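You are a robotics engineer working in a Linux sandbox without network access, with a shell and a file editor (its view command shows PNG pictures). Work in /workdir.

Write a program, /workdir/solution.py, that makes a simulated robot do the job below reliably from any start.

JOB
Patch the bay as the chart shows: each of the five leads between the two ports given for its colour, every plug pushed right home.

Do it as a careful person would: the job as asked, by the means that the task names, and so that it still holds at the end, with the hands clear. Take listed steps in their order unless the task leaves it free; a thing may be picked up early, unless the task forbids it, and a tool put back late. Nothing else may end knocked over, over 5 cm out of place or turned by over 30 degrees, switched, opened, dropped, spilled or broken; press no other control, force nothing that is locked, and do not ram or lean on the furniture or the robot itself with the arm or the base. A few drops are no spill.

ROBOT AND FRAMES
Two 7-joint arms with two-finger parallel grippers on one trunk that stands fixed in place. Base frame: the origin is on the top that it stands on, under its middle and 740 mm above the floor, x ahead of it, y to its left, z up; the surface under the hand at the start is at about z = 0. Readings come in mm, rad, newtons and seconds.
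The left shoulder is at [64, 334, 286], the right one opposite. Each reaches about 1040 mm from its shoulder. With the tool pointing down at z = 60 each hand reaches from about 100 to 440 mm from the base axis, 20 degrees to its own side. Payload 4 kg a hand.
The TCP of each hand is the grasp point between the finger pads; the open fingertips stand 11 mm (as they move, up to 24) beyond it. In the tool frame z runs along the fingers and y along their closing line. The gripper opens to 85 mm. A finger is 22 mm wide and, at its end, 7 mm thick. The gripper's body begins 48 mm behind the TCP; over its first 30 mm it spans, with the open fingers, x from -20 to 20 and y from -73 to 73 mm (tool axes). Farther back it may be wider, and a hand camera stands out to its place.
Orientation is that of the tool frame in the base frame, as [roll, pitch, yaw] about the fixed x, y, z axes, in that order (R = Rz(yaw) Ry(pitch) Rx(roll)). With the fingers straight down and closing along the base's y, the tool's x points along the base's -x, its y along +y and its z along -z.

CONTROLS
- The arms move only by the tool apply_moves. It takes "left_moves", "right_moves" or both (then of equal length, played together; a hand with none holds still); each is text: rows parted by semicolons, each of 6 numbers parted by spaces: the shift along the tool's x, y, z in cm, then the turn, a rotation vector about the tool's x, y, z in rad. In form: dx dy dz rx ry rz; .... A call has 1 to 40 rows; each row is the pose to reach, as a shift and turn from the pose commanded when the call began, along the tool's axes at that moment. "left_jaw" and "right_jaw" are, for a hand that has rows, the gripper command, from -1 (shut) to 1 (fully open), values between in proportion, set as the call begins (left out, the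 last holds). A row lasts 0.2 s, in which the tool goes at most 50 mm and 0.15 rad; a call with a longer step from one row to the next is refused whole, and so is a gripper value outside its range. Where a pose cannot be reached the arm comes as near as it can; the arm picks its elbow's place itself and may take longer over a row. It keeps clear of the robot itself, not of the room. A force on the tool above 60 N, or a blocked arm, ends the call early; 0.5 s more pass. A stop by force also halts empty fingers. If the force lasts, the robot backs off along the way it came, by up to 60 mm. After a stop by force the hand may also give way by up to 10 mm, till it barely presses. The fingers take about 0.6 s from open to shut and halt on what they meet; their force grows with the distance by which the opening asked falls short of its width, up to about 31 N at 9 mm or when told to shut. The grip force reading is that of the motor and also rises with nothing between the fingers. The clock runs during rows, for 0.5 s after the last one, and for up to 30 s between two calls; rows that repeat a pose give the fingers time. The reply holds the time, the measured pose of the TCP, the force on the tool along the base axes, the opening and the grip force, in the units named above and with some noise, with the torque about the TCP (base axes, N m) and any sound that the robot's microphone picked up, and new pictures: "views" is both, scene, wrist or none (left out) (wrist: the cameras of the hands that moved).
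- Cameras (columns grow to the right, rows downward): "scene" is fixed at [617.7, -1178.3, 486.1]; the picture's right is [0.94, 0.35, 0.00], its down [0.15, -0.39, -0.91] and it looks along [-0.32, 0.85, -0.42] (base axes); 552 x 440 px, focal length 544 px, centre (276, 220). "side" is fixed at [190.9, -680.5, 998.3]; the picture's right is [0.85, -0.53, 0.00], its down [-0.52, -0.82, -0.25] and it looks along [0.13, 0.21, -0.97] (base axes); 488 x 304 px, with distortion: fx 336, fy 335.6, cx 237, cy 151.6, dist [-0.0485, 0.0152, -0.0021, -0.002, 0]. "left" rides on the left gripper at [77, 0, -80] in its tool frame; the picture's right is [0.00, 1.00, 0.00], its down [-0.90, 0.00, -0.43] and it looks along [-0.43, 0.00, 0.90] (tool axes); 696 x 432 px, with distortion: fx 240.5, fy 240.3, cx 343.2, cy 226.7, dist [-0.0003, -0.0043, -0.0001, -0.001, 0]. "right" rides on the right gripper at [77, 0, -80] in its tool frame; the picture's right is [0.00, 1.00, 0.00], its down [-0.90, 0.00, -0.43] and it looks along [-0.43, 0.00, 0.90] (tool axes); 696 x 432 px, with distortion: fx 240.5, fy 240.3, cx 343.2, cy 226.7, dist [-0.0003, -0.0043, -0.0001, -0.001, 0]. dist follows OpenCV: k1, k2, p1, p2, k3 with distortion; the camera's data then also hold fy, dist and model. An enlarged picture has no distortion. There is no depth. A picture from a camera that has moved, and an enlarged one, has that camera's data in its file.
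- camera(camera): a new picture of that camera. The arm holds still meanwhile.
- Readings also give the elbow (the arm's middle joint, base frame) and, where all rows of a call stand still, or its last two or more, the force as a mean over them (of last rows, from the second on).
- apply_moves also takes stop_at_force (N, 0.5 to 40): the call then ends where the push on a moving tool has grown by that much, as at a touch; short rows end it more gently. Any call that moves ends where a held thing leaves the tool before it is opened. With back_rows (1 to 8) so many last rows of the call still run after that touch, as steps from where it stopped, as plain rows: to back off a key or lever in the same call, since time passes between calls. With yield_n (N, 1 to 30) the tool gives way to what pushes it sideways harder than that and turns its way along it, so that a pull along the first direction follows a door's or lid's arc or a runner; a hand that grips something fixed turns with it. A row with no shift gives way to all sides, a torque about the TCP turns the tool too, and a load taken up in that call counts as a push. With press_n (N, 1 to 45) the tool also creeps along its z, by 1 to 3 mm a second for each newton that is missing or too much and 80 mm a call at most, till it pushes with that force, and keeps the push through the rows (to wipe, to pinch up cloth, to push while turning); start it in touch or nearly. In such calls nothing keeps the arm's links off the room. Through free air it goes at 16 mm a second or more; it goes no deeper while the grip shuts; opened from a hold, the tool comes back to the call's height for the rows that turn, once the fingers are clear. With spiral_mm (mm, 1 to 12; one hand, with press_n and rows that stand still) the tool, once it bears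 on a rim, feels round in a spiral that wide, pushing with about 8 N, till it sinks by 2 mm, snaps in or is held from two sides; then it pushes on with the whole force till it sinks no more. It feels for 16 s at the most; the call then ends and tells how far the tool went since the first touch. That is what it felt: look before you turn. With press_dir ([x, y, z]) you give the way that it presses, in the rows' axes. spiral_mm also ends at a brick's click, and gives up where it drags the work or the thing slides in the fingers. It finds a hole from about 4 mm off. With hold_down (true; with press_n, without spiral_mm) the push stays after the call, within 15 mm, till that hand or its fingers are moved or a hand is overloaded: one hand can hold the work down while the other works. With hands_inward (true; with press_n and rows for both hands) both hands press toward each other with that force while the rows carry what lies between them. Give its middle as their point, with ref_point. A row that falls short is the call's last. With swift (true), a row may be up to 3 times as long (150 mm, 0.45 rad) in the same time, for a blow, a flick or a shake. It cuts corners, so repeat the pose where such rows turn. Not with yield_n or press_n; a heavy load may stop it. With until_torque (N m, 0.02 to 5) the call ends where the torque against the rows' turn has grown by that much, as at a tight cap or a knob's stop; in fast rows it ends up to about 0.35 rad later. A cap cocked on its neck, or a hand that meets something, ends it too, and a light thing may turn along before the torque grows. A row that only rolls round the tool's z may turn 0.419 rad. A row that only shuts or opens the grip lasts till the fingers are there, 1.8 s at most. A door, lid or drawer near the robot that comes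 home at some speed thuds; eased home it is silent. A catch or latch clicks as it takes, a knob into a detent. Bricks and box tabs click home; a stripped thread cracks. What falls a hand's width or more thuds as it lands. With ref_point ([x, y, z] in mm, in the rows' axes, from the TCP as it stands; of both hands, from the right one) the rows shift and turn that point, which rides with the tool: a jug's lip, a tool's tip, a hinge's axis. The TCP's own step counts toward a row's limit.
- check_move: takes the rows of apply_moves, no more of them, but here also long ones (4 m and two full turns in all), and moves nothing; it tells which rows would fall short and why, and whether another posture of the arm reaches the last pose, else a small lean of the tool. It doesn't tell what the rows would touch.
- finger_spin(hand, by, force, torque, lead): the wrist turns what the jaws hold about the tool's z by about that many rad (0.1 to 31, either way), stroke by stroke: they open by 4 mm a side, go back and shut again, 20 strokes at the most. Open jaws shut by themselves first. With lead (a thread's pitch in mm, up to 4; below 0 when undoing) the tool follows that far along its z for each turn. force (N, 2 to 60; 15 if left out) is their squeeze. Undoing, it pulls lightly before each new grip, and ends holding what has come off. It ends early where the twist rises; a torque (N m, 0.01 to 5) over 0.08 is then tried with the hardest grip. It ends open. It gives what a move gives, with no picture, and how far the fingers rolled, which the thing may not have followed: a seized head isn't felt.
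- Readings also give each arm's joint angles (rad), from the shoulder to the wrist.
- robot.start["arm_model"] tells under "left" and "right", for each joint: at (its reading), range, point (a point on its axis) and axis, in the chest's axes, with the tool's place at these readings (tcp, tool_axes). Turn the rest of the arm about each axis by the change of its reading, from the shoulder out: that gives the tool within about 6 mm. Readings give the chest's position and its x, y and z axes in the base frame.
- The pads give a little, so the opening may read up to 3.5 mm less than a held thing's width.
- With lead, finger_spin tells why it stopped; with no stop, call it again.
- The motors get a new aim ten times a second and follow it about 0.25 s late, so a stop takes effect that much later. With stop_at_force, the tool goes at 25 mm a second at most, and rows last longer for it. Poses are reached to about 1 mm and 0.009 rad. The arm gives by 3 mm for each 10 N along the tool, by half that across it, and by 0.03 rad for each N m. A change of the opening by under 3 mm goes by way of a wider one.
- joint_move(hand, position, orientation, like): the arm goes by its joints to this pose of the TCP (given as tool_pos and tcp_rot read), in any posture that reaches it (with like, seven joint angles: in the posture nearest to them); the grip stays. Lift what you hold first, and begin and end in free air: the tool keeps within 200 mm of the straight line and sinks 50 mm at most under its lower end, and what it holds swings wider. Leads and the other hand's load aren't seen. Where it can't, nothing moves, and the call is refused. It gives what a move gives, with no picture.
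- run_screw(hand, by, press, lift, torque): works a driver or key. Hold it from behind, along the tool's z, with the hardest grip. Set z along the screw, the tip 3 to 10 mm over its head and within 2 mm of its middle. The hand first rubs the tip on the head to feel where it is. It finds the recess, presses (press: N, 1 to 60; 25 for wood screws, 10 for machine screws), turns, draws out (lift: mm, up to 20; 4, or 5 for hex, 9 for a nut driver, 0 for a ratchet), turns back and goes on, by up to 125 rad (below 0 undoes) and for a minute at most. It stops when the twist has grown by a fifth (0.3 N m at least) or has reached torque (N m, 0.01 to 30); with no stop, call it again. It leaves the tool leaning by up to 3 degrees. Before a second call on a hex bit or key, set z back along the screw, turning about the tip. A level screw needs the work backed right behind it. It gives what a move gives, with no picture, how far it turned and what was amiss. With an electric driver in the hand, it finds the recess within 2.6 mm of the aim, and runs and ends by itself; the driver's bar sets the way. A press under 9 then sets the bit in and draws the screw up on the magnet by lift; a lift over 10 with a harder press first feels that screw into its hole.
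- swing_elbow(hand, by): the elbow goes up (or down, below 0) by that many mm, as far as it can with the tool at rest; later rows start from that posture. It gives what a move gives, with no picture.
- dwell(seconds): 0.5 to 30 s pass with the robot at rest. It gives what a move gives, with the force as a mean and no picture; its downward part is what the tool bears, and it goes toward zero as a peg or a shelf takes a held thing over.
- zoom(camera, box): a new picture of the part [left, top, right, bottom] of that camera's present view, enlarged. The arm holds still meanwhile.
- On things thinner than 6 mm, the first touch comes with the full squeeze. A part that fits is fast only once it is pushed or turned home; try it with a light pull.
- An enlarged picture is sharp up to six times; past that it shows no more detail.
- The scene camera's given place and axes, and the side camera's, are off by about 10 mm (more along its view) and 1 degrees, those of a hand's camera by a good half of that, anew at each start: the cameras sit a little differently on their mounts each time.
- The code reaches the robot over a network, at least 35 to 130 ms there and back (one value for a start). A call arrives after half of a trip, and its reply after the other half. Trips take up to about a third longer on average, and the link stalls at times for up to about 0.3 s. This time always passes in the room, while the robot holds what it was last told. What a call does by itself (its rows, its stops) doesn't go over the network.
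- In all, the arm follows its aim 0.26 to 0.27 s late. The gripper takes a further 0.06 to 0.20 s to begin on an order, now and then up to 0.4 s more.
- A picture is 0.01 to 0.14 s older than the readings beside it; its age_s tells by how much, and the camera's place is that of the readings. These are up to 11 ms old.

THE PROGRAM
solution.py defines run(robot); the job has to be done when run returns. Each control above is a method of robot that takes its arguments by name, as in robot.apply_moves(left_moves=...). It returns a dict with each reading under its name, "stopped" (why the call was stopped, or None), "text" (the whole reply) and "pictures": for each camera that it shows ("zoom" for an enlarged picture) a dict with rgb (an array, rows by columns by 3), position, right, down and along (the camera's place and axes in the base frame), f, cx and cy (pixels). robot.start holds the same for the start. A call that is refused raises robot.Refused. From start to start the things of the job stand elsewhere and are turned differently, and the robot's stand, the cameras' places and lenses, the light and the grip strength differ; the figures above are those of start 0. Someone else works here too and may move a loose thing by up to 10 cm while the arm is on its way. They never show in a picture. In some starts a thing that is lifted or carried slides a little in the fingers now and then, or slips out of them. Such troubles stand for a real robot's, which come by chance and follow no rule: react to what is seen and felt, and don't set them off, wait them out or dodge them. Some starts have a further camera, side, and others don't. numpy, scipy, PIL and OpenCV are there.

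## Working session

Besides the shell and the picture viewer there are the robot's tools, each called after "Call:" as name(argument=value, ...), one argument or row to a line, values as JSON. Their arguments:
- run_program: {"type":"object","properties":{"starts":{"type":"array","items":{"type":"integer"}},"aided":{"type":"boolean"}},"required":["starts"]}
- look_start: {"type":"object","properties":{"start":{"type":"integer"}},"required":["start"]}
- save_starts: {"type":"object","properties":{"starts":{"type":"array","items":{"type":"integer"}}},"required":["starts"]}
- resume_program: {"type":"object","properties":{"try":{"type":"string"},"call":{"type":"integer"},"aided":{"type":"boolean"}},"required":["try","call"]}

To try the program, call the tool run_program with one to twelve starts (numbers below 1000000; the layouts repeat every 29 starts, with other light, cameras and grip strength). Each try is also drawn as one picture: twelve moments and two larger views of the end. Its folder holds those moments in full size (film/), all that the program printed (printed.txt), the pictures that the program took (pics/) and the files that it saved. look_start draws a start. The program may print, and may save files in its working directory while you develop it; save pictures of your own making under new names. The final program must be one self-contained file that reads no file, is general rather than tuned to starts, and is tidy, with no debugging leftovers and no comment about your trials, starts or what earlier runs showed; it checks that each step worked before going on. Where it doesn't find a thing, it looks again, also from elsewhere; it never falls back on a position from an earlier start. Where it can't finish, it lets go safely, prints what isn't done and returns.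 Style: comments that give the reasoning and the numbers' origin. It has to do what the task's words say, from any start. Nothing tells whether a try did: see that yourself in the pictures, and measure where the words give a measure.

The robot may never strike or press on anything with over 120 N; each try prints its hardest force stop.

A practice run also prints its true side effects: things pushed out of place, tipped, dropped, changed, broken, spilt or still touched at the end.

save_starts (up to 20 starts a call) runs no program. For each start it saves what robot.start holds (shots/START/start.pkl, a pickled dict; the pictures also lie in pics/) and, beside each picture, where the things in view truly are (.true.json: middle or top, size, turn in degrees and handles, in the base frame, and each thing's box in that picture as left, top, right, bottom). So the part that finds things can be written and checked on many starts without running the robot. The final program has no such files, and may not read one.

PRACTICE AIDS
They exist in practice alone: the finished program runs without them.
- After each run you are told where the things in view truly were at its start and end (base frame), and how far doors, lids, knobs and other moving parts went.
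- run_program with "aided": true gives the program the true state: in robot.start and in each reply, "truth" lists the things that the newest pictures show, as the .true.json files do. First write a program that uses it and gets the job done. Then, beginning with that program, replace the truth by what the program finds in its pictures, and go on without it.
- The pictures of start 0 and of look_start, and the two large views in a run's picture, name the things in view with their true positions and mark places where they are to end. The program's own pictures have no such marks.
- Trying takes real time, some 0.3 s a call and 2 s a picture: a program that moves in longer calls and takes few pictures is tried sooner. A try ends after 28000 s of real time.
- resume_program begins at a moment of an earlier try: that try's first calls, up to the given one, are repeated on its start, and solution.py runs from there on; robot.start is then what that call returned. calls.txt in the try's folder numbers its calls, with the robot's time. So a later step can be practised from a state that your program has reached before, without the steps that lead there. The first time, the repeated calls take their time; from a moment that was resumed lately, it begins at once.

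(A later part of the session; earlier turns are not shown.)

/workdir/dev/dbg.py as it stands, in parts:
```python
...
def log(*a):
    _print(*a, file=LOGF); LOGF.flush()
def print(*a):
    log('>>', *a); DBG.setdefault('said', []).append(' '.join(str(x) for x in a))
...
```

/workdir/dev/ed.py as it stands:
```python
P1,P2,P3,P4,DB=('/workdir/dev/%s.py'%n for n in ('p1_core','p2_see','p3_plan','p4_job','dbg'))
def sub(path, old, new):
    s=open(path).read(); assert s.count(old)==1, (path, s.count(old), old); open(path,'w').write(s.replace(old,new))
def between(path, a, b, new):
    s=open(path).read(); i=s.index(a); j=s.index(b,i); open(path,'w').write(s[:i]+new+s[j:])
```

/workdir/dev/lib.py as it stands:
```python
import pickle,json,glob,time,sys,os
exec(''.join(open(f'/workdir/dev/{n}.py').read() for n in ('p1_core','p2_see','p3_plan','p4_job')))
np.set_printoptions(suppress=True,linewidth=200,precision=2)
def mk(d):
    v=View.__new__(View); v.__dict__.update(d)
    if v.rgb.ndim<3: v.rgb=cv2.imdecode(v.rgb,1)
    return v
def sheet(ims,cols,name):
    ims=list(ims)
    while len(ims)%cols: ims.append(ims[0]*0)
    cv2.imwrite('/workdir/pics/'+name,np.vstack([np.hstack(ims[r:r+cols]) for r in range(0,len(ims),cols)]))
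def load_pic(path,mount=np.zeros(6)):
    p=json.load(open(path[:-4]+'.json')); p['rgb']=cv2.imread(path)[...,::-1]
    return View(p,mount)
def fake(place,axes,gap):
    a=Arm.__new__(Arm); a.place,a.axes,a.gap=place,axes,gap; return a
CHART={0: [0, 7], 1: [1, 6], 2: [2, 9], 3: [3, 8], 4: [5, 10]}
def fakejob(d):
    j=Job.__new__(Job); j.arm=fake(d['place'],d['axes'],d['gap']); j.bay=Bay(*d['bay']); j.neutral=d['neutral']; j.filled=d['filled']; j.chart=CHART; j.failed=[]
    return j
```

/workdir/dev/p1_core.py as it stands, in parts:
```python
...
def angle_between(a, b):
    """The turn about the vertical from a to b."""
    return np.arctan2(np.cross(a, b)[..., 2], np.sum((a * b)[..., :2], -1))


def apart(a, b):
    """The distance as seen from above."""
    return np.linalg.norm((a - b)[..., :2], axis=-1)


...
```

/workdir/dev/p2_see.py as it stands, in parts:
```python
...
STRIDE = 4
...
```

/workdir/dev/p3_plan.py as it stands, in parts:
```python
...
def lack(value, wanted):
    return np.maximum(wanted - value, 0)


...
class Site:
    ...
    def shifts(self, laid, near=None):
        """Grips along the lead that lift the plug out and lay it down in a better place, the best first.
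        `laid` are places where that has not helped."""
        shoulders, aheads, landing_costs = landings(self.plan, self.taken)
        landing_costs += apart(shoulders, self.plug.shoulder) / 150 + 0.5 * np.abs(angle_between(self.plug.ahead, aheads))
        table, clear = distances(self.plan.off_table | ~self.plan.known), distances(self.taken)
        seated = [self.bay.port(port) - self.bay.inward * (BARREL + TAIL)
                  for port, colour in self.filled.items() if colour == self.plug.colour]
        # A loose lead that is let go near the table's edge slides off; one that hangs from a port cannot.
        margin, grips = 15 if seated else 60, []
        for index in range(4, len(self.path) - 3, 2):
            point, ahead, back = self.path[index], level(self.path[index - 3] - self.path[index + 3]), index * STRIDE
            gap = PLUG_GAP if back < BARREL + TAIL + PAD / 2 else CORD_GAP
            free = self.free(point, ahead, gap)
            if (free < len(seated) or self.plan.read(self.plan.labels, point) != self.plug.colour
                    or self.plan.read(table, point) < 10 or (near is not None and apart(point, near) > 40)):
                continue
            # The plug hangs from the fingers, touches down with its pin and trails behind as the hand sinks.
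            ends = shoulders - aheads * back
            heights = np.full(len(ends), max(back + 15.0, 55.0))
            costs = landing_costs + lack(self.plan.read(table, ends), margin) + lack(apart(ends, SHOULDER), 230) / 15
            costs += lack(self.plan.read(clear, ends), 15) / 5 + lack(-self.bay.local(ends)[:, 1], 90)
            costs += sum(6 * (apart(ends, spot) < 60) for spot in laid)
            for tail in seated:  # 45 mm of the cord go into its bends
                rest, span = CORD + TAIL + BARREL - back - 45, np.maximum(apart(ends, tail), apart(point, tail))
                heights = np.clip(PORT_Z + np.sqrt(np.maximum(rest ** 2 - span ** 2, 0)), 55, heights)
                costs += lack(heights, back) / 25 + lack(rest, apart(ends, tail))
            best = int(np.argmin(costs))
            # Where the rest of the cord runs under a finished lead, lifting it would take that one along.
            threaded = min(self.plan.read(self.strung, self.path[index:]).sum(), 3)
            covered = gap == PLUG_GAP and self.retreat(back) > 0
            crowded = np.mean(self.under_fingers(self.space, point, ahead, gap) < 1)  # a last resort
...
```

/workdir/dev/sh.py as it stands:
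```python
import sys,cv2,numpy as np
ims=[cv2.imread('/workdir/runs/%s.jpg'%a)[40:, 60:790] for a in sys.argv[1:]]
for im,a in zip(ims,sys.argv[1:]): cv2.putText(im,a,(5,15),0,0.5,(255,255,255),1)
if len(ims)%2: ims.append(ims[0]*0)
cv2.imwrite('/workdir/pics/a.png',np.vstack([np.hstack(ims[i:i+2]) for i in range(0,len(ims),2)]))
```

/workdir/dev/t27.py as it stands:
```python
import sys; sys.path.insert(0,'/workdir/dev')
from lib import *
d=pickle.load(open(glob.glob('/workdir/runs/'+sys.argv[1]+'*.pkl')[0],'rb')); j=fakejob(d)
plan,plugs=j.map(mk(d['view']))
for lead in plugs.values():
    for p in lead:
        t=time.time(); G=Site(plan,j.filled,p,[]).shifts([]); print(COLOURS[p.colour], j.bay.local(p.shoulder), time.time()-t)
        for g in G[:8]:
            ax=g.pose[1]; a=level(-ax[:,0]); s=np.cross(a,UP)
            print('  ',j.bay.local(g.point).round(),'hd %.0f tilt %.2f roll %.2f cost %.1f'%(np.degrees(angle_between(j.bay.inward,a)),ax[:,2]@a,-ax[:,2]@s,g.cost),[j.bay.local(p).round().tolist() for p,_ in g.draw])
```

View /workdir/pics/a.png

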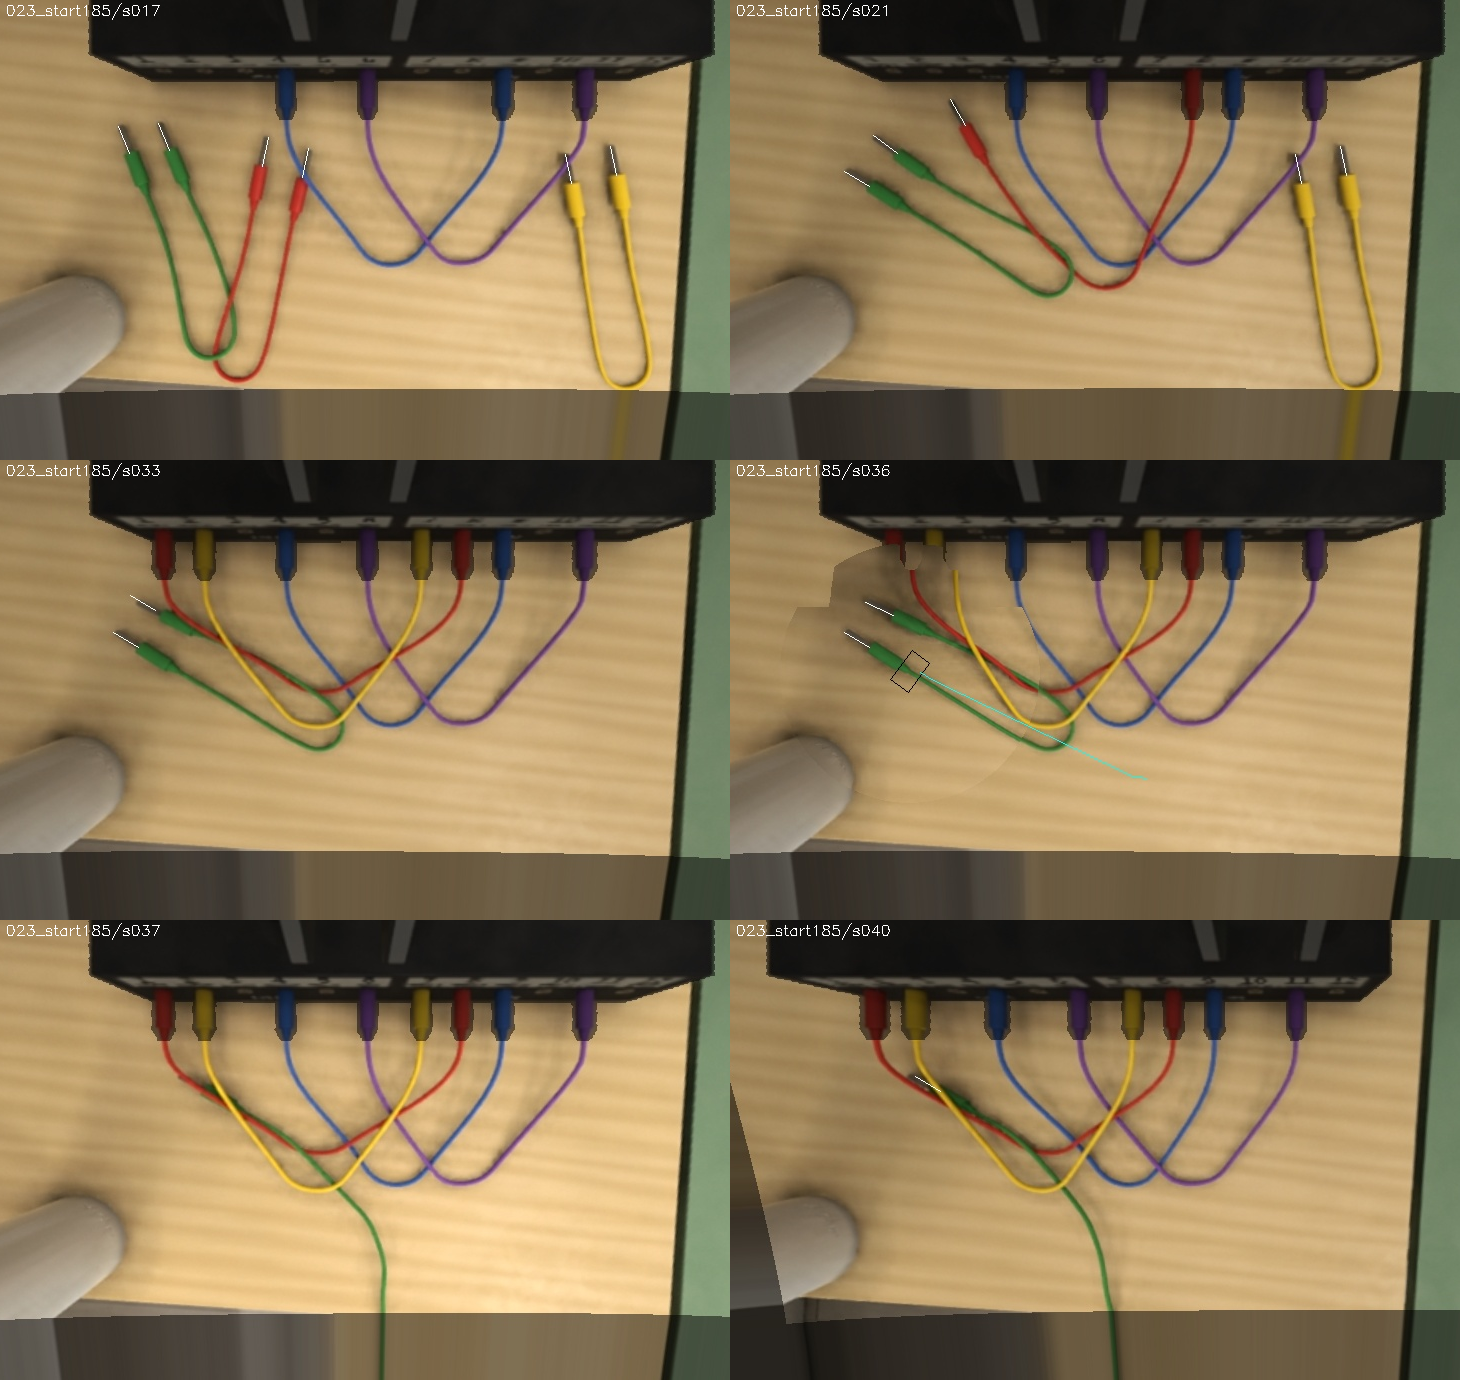

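```bash
cd /workdir; grep -E "^(CHOOSE|EXAMINE|GRIP|HELD|>>|MAP.*look)" runs/023_start166/log.txt | grep -v chart | cut -c1-170 | sed -n '/MAP 26/,/MAP 38/p'; python dev/sh.py 023_start160/s025 023_start160/s026 023_start166/s025 023_start166/s026
```

```text
MAP 26 look 
EXAMINE green [-137.2  -73.7    6.7] hd 10 pitch 0.01 sc 0.96 path 232
GRIP [-134.7  -88.5    6.6] hd 10 tilt -0.20 roll -0.00 gap 22.0 cost 3.0 draw [[-135.0, -85.0, 33.0]]
HELD 27 [-14.1   1.4  17.3] pitch 0.216 yaw 0.007 sc 0.95 tip [-143.8  -45.     7.5]
>> the lead could not be taken all the way
CHOOSE green ['green [-184.5  -77.6    7. ] hd 15 pitch 0.00 sc 1.01', 'green [-142.5  -78.6    7. ] hd 15 pitch 0.00 sc 1.50'] 1
MAP 29 look 
EXAMINE green [-141.3  -76.1    6.8] hd 13 pitch 0.00 sc 0.92 path 232
GRIP [-137.1  -93.6    6.7] hd 13 tilt -0.20 roll 0.00 gap 22.0 cost 3.6 draw [[-138.0, -90.0, 33.0]]
HELD 30 [-17.5   1.   15.8] pitch 0.217 yaw -0.003 sc 0.81 tip [-148.8  -48.1    7.8]
>> the lead could not be taken all the way
CHOOSE green ['green [-191.2  -76.2    7. ] hd 21 pitch 0.00 sc 0.83', 'green [-141.5  -77.6    7. ] hd 15 pitch 0.00 sc 1.46'] 2
MAP 32 look 
EXAMINE green [-142.5  -76.6    7.1] hd 18 pitch 0.00 sc 0.92 path 232
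GRIP [-139.7  -85.2    7. ] hd 17 tilt 0.08 roll 0.20 gap 22.0 cost 3.8 draw [[-135.0, -85.0, 35.0]]
HELD 33 [-9.6  1.1 21.4] pitch -0.117 yaw -0.009 sc 0.83 tip [-152.7  -48.2    6.3]
HELD 34 [-9.6  1.3 21.9] pitch -0.121 yaw 0.000 sc 0.85 tip [136.1 -11.2  39.7]
>> green plug put into port 10
CHOOSE green ['green [-106. -224.    7.] hd 93 pitch 0.00 sc 1.50'] 0
MAP 36 look 
EXAMINE green [-103.4 -222.6    7. ] hd 91 pitch 0.00 sc 0.91 path 232
GRIP [ -79.4 -222.1    6.9] hd 91 tilt 0.34 roll -0.00 gap 22.0 cost 1.9 draw [[-72.0, -222.0, 34.0]]
HELD 37 [-23.6   0.7  29. ] pitch -0.317 yaw 0.006 sc 0.67 tip [-134.2 -222.4    8. ]
HELD 38 [-22.8   1.5  28.6] pitch -0.327 yaw 0.002 sc 0.71 tip [-140.8  -12.9   40.1]
>> green plug put into port 3
CHOOSE yellow ['yellow [256.8 -85.    7. ] hd -3 pitch 0.00 sc 1.45', 'yellow [301.8 -90.    7. ] hd -3 pitch 0.00 sc 1.41'] 0
MAP 40 look 
EXAMINE yellow [258.  -82.8   7.2] hd -5 pitch 0.00 sc 0.92 path 232
GRIP [ 255.8 -106.7    7.2] hd -5 tilt 0.08 roll 0.00 gap 22.0 cost 1.1 draw [[256.0, -108.0, 32.0]]
HELD 41 [-23.7   1.1  19.6] pitch -0.049 yaw -0.003 sc 0.88 tip [259.9 -52.5   8.6]
HELD 42 [-23.7   1.4  19.1] pitch -0.036 yaw -0.004 sc 0.85 tip [-170.9  -10.3   41.7]
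>> yellow plug put into port 2
CHOOSE yellow ['yellow [  60. -225.    7.] hd -86 pitch 0.00 sc 1.49'] 0
MAP 44 look 
EXAMINE yellow [  61.4 -225.1    6.9] hd -90 pitch 0.00 sc 0.93 path 232
GRIP [  37.4 -225.1    6.9] hd -77 tilt 0.08 roll 0.00 gap 28.480402337393308 cost 1.1 draw [[36.0, -225.0, 32.0]]
HELD 45 [-25.6   0.9  20.1] pitch -0.054 yaw 0.002 sc 0.84 tip [  90.8 -211.5    8.4]
HELD 46 [-26.7   1.3  19.9] pitch -0.036 yaw -0.003 sc 0.81 tip [25.5 -9.4 39.8]
>> yellow plug put into port 7
>> done: all ten plugs are home
```

View /workdir/pics/a.png

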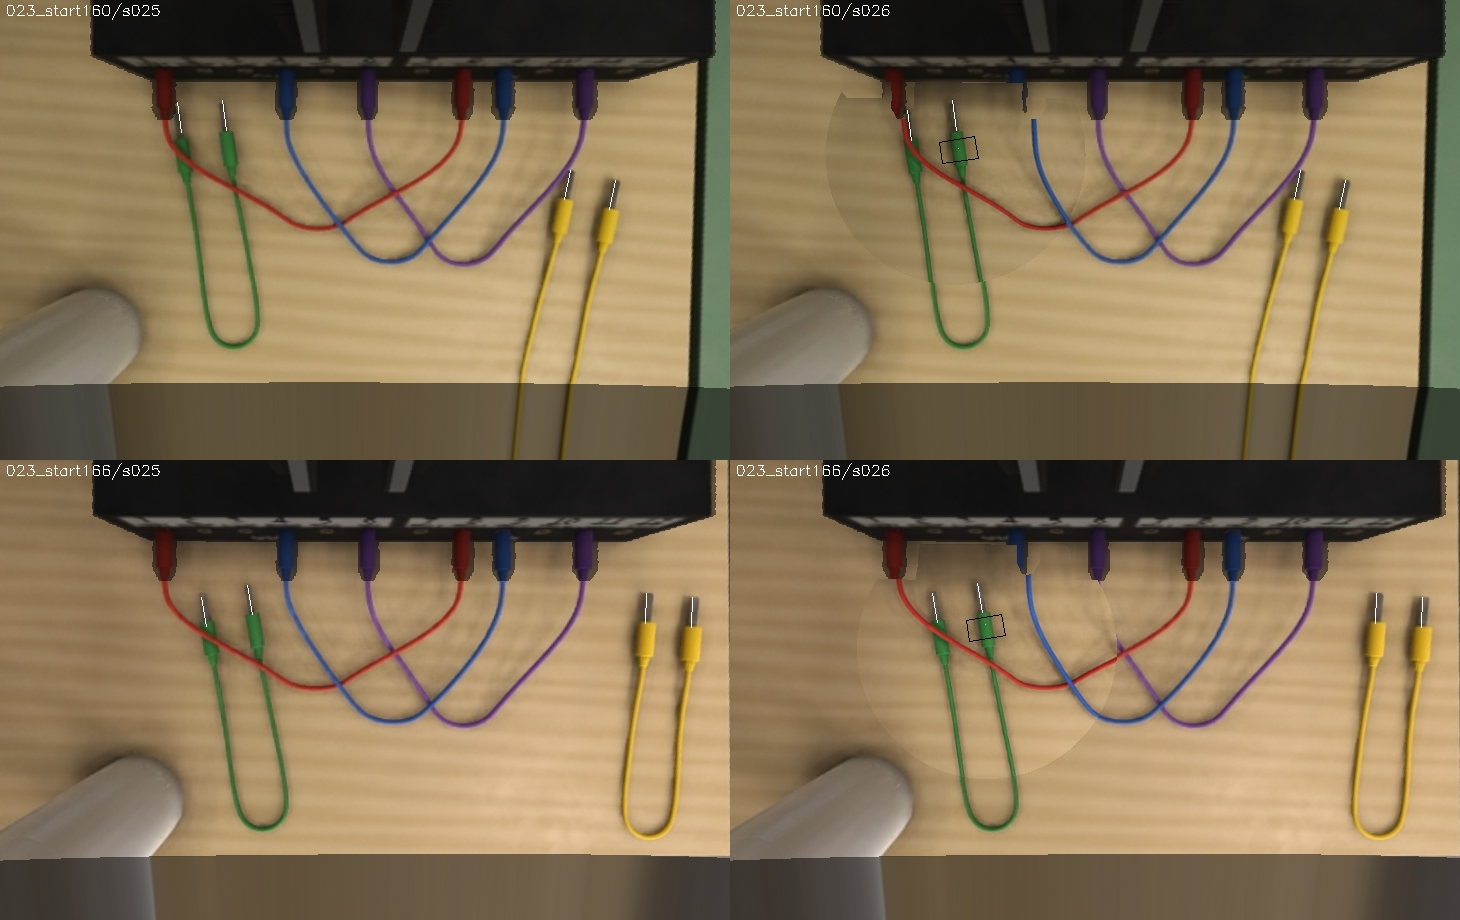

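```bash
cd /workdir; grep -E "^(CAL|SIGHT|INSPECT)" runs/023_start168/log.txt | cut -c1-120; n=$(grep -n "not in port" runs/023_start168/log.txt | head -1 | cut -d: -f1); sed -n "$((n-38)),$((n+6))p" runs/023_start168/log.txt | cut -c1-200
```

```text
CAL [ 473.4 -368.3  -49.1] [-5.2  4.8  2.  -1.5  6.4  4.9]
SIGHT [ 475.  -366.   -49.7]
SIGHT [ 476.1 -363.6  -50.2]
SIGHT [ 476.4 -362.1  -50.3]
INSPECT 10 green [136.2 -18.9  40. ] hd -0 pitch 0.00 sc 0.09 dx 0.7
INSPECT 10 green [136.4 -18.2  39.9] hd -0 pitch 0.00 sc 0.09 dx 0.9
SIGHT [ 475.  -363.6  -50.3]
INSPECT 1 red [-208.6    0.2   39.8] hd 1 pitch 0.00 sc 0.95 dx 0.9
INSPECT 2 yellow [-171.7    0.3   39.9] hd 0 pitch 0.00 sc 0.95 dx 0.8
INSPECT 3 green [-134.6    0.3   39.9] hd 0 pitch 0.00 sc 0.95 dx 0.9
INSPECT 4 blue [-97.6   0.2  39.9] hd -0 pitch 0.00 sc 0.96 dx 0.9
INSPECT 6 purple [-24.    0.3  39.9] hd 0 pitch 0.00 sc 0.95 dx 0.5
INSPECT 7 yellow [25.   0.5 39.8] hd 0 pitch 0.00 sc 0.96 dx 0.5
INSPECT 8 red [62.1  0.5 39.9] hd -0 pitch 0.00 sc 0.96 dx 0.6
INSPECT 9 blue [99.   0.5 39.8] hd -0 pitch 0.00 sc 0.95 dx 0.5
INSPECT 10 green [136.2   0.5  39.9] hd -0 pitch 0.00 sc 0.95 dx 0.7
INSPECT 11 purple [173.1   0.5  39.9] hd -1 pitch 0.00 sc 0.96 dx 0.6
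EXAMINE green [-160.4 -179.8    6.7] hd 0 pitch 0.00 sc 0.91 path 128
GRIP [-160.3 -209.8    6.6] hd 0 tilt -0.39 roll 0.00 gap 22.0 cost 2.9 draw [[-160.0, -201.0, 34.0]]
FAR [-107. -253.    0.] cost 3.9
LIFT
   638s close_on/hover at [-159.8 -200.6  125.4] F [ 0.7 -0.6  0.9] gap 22.0 j7 -2.28 el 116 q2 0.4  
   642s pick_up/close_on at [-162.1 -202.4   45.9] F [-0.2  0.3  0.6] gap 22.0 j7 -2.08 el 129 q2 0.7  
   644s pick_up/close_on at [-159.4 -200.7   26.5] F [0.1 0.6 0.5] gap 22.0 j7 -2.04 el 122 q2 0.7 row 2 : asked 
   645s pick_up/close_on at [-159.5 -200.7   27.2] F [-0.9 -0.6  0.1] gap 13.8 j7 -2.04 el 123 q2 0.7  
HELD 36 [-27.    0.3  10.3] pitch 0.395 yaw 0.001 sc 0.75 tip [-160.  -149.9    7.4]
   665s carry/lead_through at [-104.8 -188.5  449.8] F [-0.1  0.1 -0.6] gap 13.8 j7 -2.48 el -114 q2 -0.3  
   685s carry/lead_through at [135.5 -62.1  60.3] F [-0.3 -0.7  0.3] gap 13.8 j7 -1.96 el 131 q2 1.0  
HELD 37 [-26.3   0.    8.9] pitch 0.422 yaw -0.001 sc 0.95 tip [136.  -11.5  42.6]
   687s aim/aim at [135.9 -52.8  59.5] F [-0.3  0.8 -0.9] gap 13.8 j7 -1.98 el 130 q2 1.0  
AIM bay shift [ 0.7 -1.9  0. ] nuts [[136.0, 37.0, 87.0]]
   704s plug_in/press at [137.6 -47.4  60.1] F [-1.9 -7.6  1.1] gap 13.8 j7 -1.98 el 124 q2 1.0  
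PRESSED 10 8.0 tip [1.6 2.5 0.6] room 15 -
   705s next_plug/plug_in at [136.7 -54.7  60.3] F [ 0.1  0.1 -0.6] gap 13.8 j7 -1.98 el 129 q2 1.0  
   706s next_plug/plug_in at [135.8 -60.2  59.7] F [ 0.4 -0.2 -0.1] gap 13.8 j7 -1.97 el 133 q2 1.0  
HELD 38 [-25.2   0.3   9. ] pitch 0.440 yaw 0.004 sc 0.91 tip [135.2 -11.3  41.4]
   707s aim/aim at [135.  -51.7  58.5] F [-0.3  0.4  0.2] gap 13.8 j7 -2.00 el 131 q2 1.0  
AIM bay shift [ 0.  -0.7  0. ] nuts [[135.0, 39.0, 84.0]]
   725s plug_in/press at [135.9 -41.1  58.7] F [ 1.1 -6.4  0.8] gap 13.8 j7 -2.02 el 130 q2 1.0  
PRESSED 10 8.0 tip [ 0.7  7.5 -0.4] room 13 -
   742s plug_in/press at [140.9 -31.3  59.3] F [-0.4 -9.  14.4] gap 13.8 j7 -2.02 el 129 q2 1.0  
PRESSED 10 8.0 tip [ 5.6 17.6  0.8] room 13 -
   744s plug_in/set_gap at [141.2 -31.3  59.4] F [-0.1 -0.1 -0.1] gap 12.2 j7 -2.02 el 127 q2 1.0  
   745s plug_in/set_gap at [141.2 -31.3  59.3] F [-0.3  0.6 -0.4] gap 0.0 j7 -2.02 el 127 q2 1.0  
   747s let_go/set_gap at [141.2 -31.3  59.3] F [-0.8 -0.1 -0.8] gap 12.7 j7 -2.02 el 127 q2 1.0  
   748s let_go/rise at [140.9 -31.2  59.7] F [ 0.1 -2.   0.6] gap 12.7 j7 -2.03 el 129 q2 1.0 row 1 : asked 
   750s let_go/rise at [140.1 -43.1  41.7] F [-0.9  0.1 -0.1] gap 12.7 j7 -2.02 el 130 q2 1.1  
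   754s let_go/rise at [137.7 -42.9 122.6] F [-0.3 -0.   0.4] gap 12.7 j7 -2.00 el 127 q2 0.9  
>> green plug put into port 10
   755s look_down_on/hover at [134.6   1.  125.5] F [ 0.9 -0.1  0.8] gap 84.7 j7 -1.99 el 115 q2 0.9  
INSPECT 10 green [136.2 -18.9  40. ] hd -0 pitch 0.00 sc 0.09 dx 0.7
   757s look_from/hover at [-37.9 -29.6 268.7] F [0.1 0.2 0.8] gap 22.6 j7 -2.21 el 93 q2 0.4  
MAP 39 survey green [-112.  -230.7    7. ] hd 92 pitch 0.00 sc 1.50
   759s look_down_on/hover at [136.5   0.3 124.4] F [ 0.1  0.2 -0.2] gap 85.3 j7 -1.99 el 116 q2 0.9  
INSPECT 10 green [136.4 -18.2  39.9] hd -0 pitch 0.00 sc 0.09 dx 0.9
>> the plug is not in port 10
   762s look_from/hover at [-39.4 -32.1 270.5] F [0.2 0.4 0.2] gap 21.4 j7 -2.22 el 94 q2 0.4  
MAP 40 survey green [-112.  -230.7    7. ] hd 92 pitch 0.00 sc 1.50; green [136.1 -37.    7. ] hd -4 pitch 0.00 sc 1.50
CHOOSE green ['green [-112.  -230.7    7. ] hd 92 pitch 0.00 sc 1.50', 'green [136.1 -37.    7. ] hd -4 pitch 0.00 sc 1.50'] 0
   764s look_down_on/hover at [ -85.  -179.1  124.6] F [-0.8 -0.5  0.2] gap 85.6 j7 -2.10 el 100 q2 0.4  
MAP 41 look 
EXAMINE green [-110.7 -230.7    7. ] hd 92 pitch 0.00 sc 0.92 path 232
```

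```bash
cd /workdir; cat > dev/st.py <<'E'
import glob,re,sys,numpy as np
rows=[]; snaps={14:[0,0],17:[0,0]}
for f in sorted(sum((glob.glob('runs/%s_*/log.txt'%a) for a in sys.argv[1:]),[])):
    L=[l.strip() for l in open(f) if l.startswith(('PRESSED','HELD','>>','AIM','GRIP','INSPECT'))]
    k=0
    for k,l in enumerate(L):
        if l.startswith('PRESSED'):
            F=int(float(l.split()[2]))
            if F in snaps: snaps[F][0]+=l.endswith('SNAP'); snaps[F][1]+=1
        if l.startswith('AIM') and L[k-2].startswith('HELD'):
            e=next(i for i in range(k,len(L)) if L[i].startswith('>>'))
            seq=[(x.split()[2][:-2],round(float(x.split('[')[1].split(']')[0].split()[1])),x.split()[-1][0]) for x in L[k:e] if x.startswith('PRESSED')]
            room=int(L[k+1].split('room')[1].split()[0]) if L[k+1].startswith('PRESSED') else -1
            rows.append((room,f[5:17],L[k-1].split('pitch')[1].split()[0],sum(x.startswith('AIM') for x in L[k:e]),seq,L[e][:40]))
rows.sort(key=lambda r:r[0])
for r in rows:
    if r[0]<26 or r[3]>1: print(*r)
print(len(rows),snaps)
E
python dev/st.py 018 019 023; python dev/st.py 023 | tail -1;  python dev/st.py 018 019 | tail -1; grep -h "plug_in/set_gap" runs/023_*/log.txt | awk '{for(i=1;i<=NF;i++) if($i=="gap") print $(i+1)}' | sort -n | uniq -c | tr '\n' ';'
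```

```text
14 019_start148 0.384 1 [('8', 20, '-')] >> red plug put into port 1
14 023_start161 0.396 1 [('8', 18, '-')] >> green plug put into port 3
15 018_start126 0.303 1 [('8', 19, '-')] >> red plug put into port 8
15 023_start168 0.422 2 [('8', 2, '-'), ('8', 8, '-'), ('8', 18, '-')] >> green plug put into port 10
16 019_start153 0.393 1 [('8', 21, '-')] >> green plug put into port 10
17 019_start148 0.310 1 [('8', 21, '-')] >> green plug put into port 10
17 019_start158 0.293 1 [('8', 20, '-')] >> green plug put into port 10
17 023_start163 0.392 1 [('8', 20, '-')] >> green plug put into port 10
18 018_start138 0.316 1 [('8', 18, '-')] >> green plug put into port 3
18 023_start171 0.298 1 [('8', 23, '-')] >> green plug put into port 3
18 023_start177 0.282 1 [('8', 21, '-')] >> green plug put into port 10
19 019_start146 0.379 1 [('8', 21, '-')] >> green plug put into port 10
19 019_start151 0.294 1 [('8', 20, '-')] >> green plug put into port 10
19 023_start169 0.406 1 [('8', 22, '-')] >> green plug put into port 10
20 018_start141 0.280 1 [('8', 24, '-')] >> green plug put into port 10
21 018_start144 -0.046 1 [('8', 25, '-')] >> purple plug put into port 11
21 019_start145 -0.047 1 [('8', 20, '-')] >> yellow plug put into port 7
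21 023_start165 0.335 1 [('8', 23, '-')] >> green plug put into port 3
23 018_start118 0.214 1 [('8', 25, '-')] >> green plug put into port 10
23 018_start128 -0.090 1 [('8', 18, '-')] >> blue plug put into port 9
23 023_start160 0.217 1 [('8', 19, '-')] >> green plug put into port 10
24 018_start118 -0.062 1 [('8', 21, '-')] >> purple plug put into port 6
24 018_start125 0.202 1 [('8', 24, '-')] >> green plug put into port 10
24 018_start133 0.200 1 [('8', 21, '-')] >> green plug put into port 10
24 023_start166 -0.121 1 [('8', 29, '-')] >> green plug put into port 10
25 019_start151 0.220 1 [('8', 20, '-')] >> red plug put into port 8
28 023_start165 0.171 2 [('8', 9, '-'), ('8', 12, '-'), ('8', 12, '-'), ('8', 18, '-')] >> purple plug put into port 11
318 {14: [266, 322], 17: [49, 54]}
119 {14: [103, 119], 17: [15, 16]}
199 {14: [163, 203], 17: [34, 38]}
      1 0.0;      1 12.2;      2 13.6;      4 13.7;     25 13.8;     47 13.9;     49 14.0;     36 14.1;     26 14.2;     18 14.3;     11 14.4;     12 14.5;      3 14.6;      2 14.8;      1 19.0;
```

```bash
cd /workdir; grep -B6 -A6 "plug_in/set_gap.*gap 19.0" runs/023_*/log.txt | cut -c1-190; python - <<'E'
import sys; sys.path.insert(0,'dev')
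from ed import *
sub(P3,'''        landing_costs += apart(shoulders, self.plug.shoulder) / 150 + 0.5 * np.abs(angle_between(self.plug.ahead, aheads))
''','''        landing_costs += apart(shoulders, self.plug.shoulder) / 150
        # The springy cord only stays as it is laid if it runs straight from the lead's bend to the plug.
        bend, leg = self.path[-1], len(self.path) * STRIDE
        crooked = 6 * np.abs(angle_between(shoulders - bend, aheads)) + lack(apart(shoulders, bend), 0.85 * leg) / 8
''')
sub(P3,"            costs += sum(6 * (apart(ends, spot) < 60) for spot in laid)\n","            costs += crooked * (1 - back / leg) + sum(6 * (apart(ends, spot) < 60) for spot in laid)\n")
E
python dev/t27.py 023_start185/d033;  python dev/t27.py 023_start185/d040
```

```text
runs/023_start165/log.txt-   537s carry/lead_through at [-134.8  -59.9   59.7] F [ 0.1 -0.1 -0.8] gap 14.0 j7 -1.86 el 195 q2 0.8  
runs/023_start165/log.txt-HELD 30 [-26.4   0.4  11.8] pitch 0.335 yaw 0.002 sc 0.93 tip [-134.8   -8.9   39.9]
runs/023_start165/log.txt-   538s aim/aim at [-135.8  -54.1   60.6] F [-0.4 -1.2 -0.4] gap 14.0 j7 -1.87 el 197 q2 0.8  
runs/023_start165/log.txt-AIM bay shift [0.1 0.2 0. ] nuts [[-135.0, 40.0, 96.0]]
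runs/023_start165/log.txt-   558s plug_in/press at [-135.8  -27.3   59.6] F [11.  -8.3 -0.7] gap 14.0 j7 -1.95 el 196 q2 0.8  
runs/023_start165/log.txt-PRESSED 3 8.0 tip [-0.8 23.3 -1.3] room 21 -
runs/023_start165/log.txt:   561s plug_in/set_gap at [-135.6  -27.3   59.5] F [0.5 0.4 0.3] gap 19.0 j7 -1.94 el 196 q2 0.8  
runs/023_start165/log.txt-   562s plug_in/set_gap at [-135.7  -27.3   59.5] F [-0.8 -0.3 -0.4] gap 14.1 j7 -1.94 el 196 q2 0.8  
runs/023_start165/log.txt-   564s let_go/set_gap at [-135.7  -27.3   59.5] F [-0.2  0.6  0.5] gap 20.8 j7 -1.94 el 196 q2 0.8  
runs/023_start165/log.txt-   567s let_go/rise at [-140.6  -17.3  124.6] F [-0.1 -0.7 -0.6] gap 20.8 j7 -2.04 el 195 q2 0.7  
runs/023_start165/log.txt->> green plug put into port 3
runs/023_start165/log.txt-   569s hover at [  1.  -60.1 298.5] F [-0.3 -0.7 -0.4] gap 20.8 j7 -1.74 el 107 q2 0.3  
runs/023_start165/log.txt-   571s untwist at [  1.  -59.8 298.9] F [-0.7 -0.3  0.3] gap 20.8 j7 -1.88 el 70 q2 0.2  
green [-251.6  -108.29    7.  ] 0.3485116958618164
   [-210. -133.    7.] hd 55 tilt 0.33 roll 0.21 cost 4.1 [[-187.0, -141.0, 93.0], [196.0, -134.0, 103.0], [183.0, -139.0, 40.0]]
   [-155. -165.    7.] hd 58 tilt 0.34 roll 0.00 cost 4.2 [[-122.0, -186.0, 154.0], [130.0, -181.0, 164.0], [99.0, -193.0, 37.0]]
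   [-176. -153.    7.] hd 58 tilt 0.34 roll 0.11 cost 4.3 [[-146.0, -168.0, 131.0], [146.0, -177.0, 141.0], [122.0, -187.0, 38.0]]
   [-149. -170.    7.] hd 57 tilt 0.34 roll -0.00 cost 4.4 [[-114.0, -192.0, 162.0], [113.0, -195.0, 172.0], [79.0, -208.0, 37.0]]
   [-169. -157.    7.] hd 59 tilt 0.34 roll 0.11 cost 4.4 [[-137.0, -173.0, 139.0], [141.0, -179.0, 149.0], [114.0, -190.0, 38.0]]
   [-142. -174.    7.] hd 57 tilt 0.34 roll -0.00 cost 4.5 [[-106.0, -197.0, 170.0], [108.0, -197.0, 180.0], [72.0, -211.0, 37.0]]
   [-162. -161.    7.] hd 58 tilt 0.34 roll 0.11 cost 4.5 [[-128.0, -178.0, 147.0], [136.0, -181.0, 157.0], [107.0, -192.0, 38.0]]
   [-135. -178.    7.] hd 58 tilt 0.34 roll -0.00 cost 5.0 [[-97.0, -202.0, 178.0], [102.0, -199.0, 188.0], [64.0, -214.0, 37.0]]
green [-234.6   -71.29    7.  ] 0.17963790893554688
   [ -87. -145.    7.] hd 55 tilt 0.08 roll -0.00 cost 16.8 [[-49.0, -172.0, 208.0], [87.0, -205.0, 218.0], [40.0, -223.0, 35.0]]
   [ -80. -150.    7.] hd 53 tilt 0.08 roll -0.00 cost 17.7 [[-41.0, -180.0, 216.0], [82.0, -207.0, 226.0], [33.0, -226.0, 35.0]]
   [-200.  -92.    7.] hd 62 tilt 0.34 roll 0.11 cost 18.5 [[-192.0, -93.0, 83.0], [201.0, -129.0, 93.0], [190.0, -133.0, 38.0]]
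   [-100. -137.    7.] hd 67 tilt 0.08 roll 0.00 cost 18.8 [[-70.0, -150.0, 192.0], [97.0, -201.0, 202.0], [55.0, -218.0, 35.0]]
   [ -94. -141.    7.] hd 59 tilt 0.08 roll 0.00 cost 19.1 [[-60.0, -161.0, 200.0], [92.0, -203.0, 210.0], [47.0, -221.0, 35.0]]
   [-193.  -95.    7.] hd 76 tilt 0.34 roll 0.00 cost 19.4 [[-186.0, -97.0, 90.0], [196.0, -129.0, 100.0], [183.0, -134.0, 37.0]]
   [ -74. -155.    7.] hd 52 tilt 0.08 roll -0.00 cost 20.4 [[-34.0, -187.0, 224.0], [65.0, -221.0, 234.0], [13.0, -241.0, 35.0]]
   [ -62. -165.    7.] hd 48 tilt 0.08 roll 0.00 cost 20.8 [[-20.0, -201.0, 240.0], [54.0, -225.0, 250.0], [-2.0, -247.0, 35.0]]
green [-179.6   -92.29    7.  ] 0.16626262664794922
   [ -41. -210.    7.] hd 37 tilt 0.08 roll 0.00 cost 7.3 [[-17.0, -241.0, 224.0], [65.0, -221.0, 234.0], [13.0, -241.0, 35.0]]
   [ -46. -203.    7.] hd 38 tilt 0.08 roll -0.00 cost 7.4 [[-17.0, -240.0, 216.0], [70.0, -219.0, 226.0], [21.0, -238.0, 35.0]]
   [ -36. -216.    7.] hd 32 tilt 0.08 roll -0.00 cost 7.9 [[-18.0, -244.0, 232.0], [59.0, -223.0, 242.0], [6.0, -244.0, 35.0]]
   [ -32. -223.    7.] hd 26 tilt 0.08 roll 0.00 cost 8.6 [[-20.0, -247.0, 240.0], [54.0, -225.0, 250.0], [-2.0, -247.0, 35.0]]
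   [ -29. -230.    7.] hd 22 tilt 0.08 roll -0.00 cost 9.3 [[-22.0, -249.0, 248.0], [49.0, -227.0, 258.0], [-9.0, -250.0, 35.0]]
   [ -26. -238.    7.] hd 22 tilt 0.08 roll -0.00 cost 10.7 [[-22.0, -249.0, 256.0], [56.0, -217.0, 266.0], [-5.0, -241.0, 35.0]]
   [ -71. -172.    7.] hd 41 tilt 0.08 roll 0.00 cost 13.0 [[-45.0, -202.0, 176.0], [96.0, -209.0, 186.0], [58.0, -224.0, 35.0]]
   [ -50. -197.    7.] hd 38 tilt 0.08 roll -0.00 cost 13.4 [[-22.0, -234.0, 208.0], [63.0, -229.0, 218.0], [16.0, -247.0, 35.0]]
```

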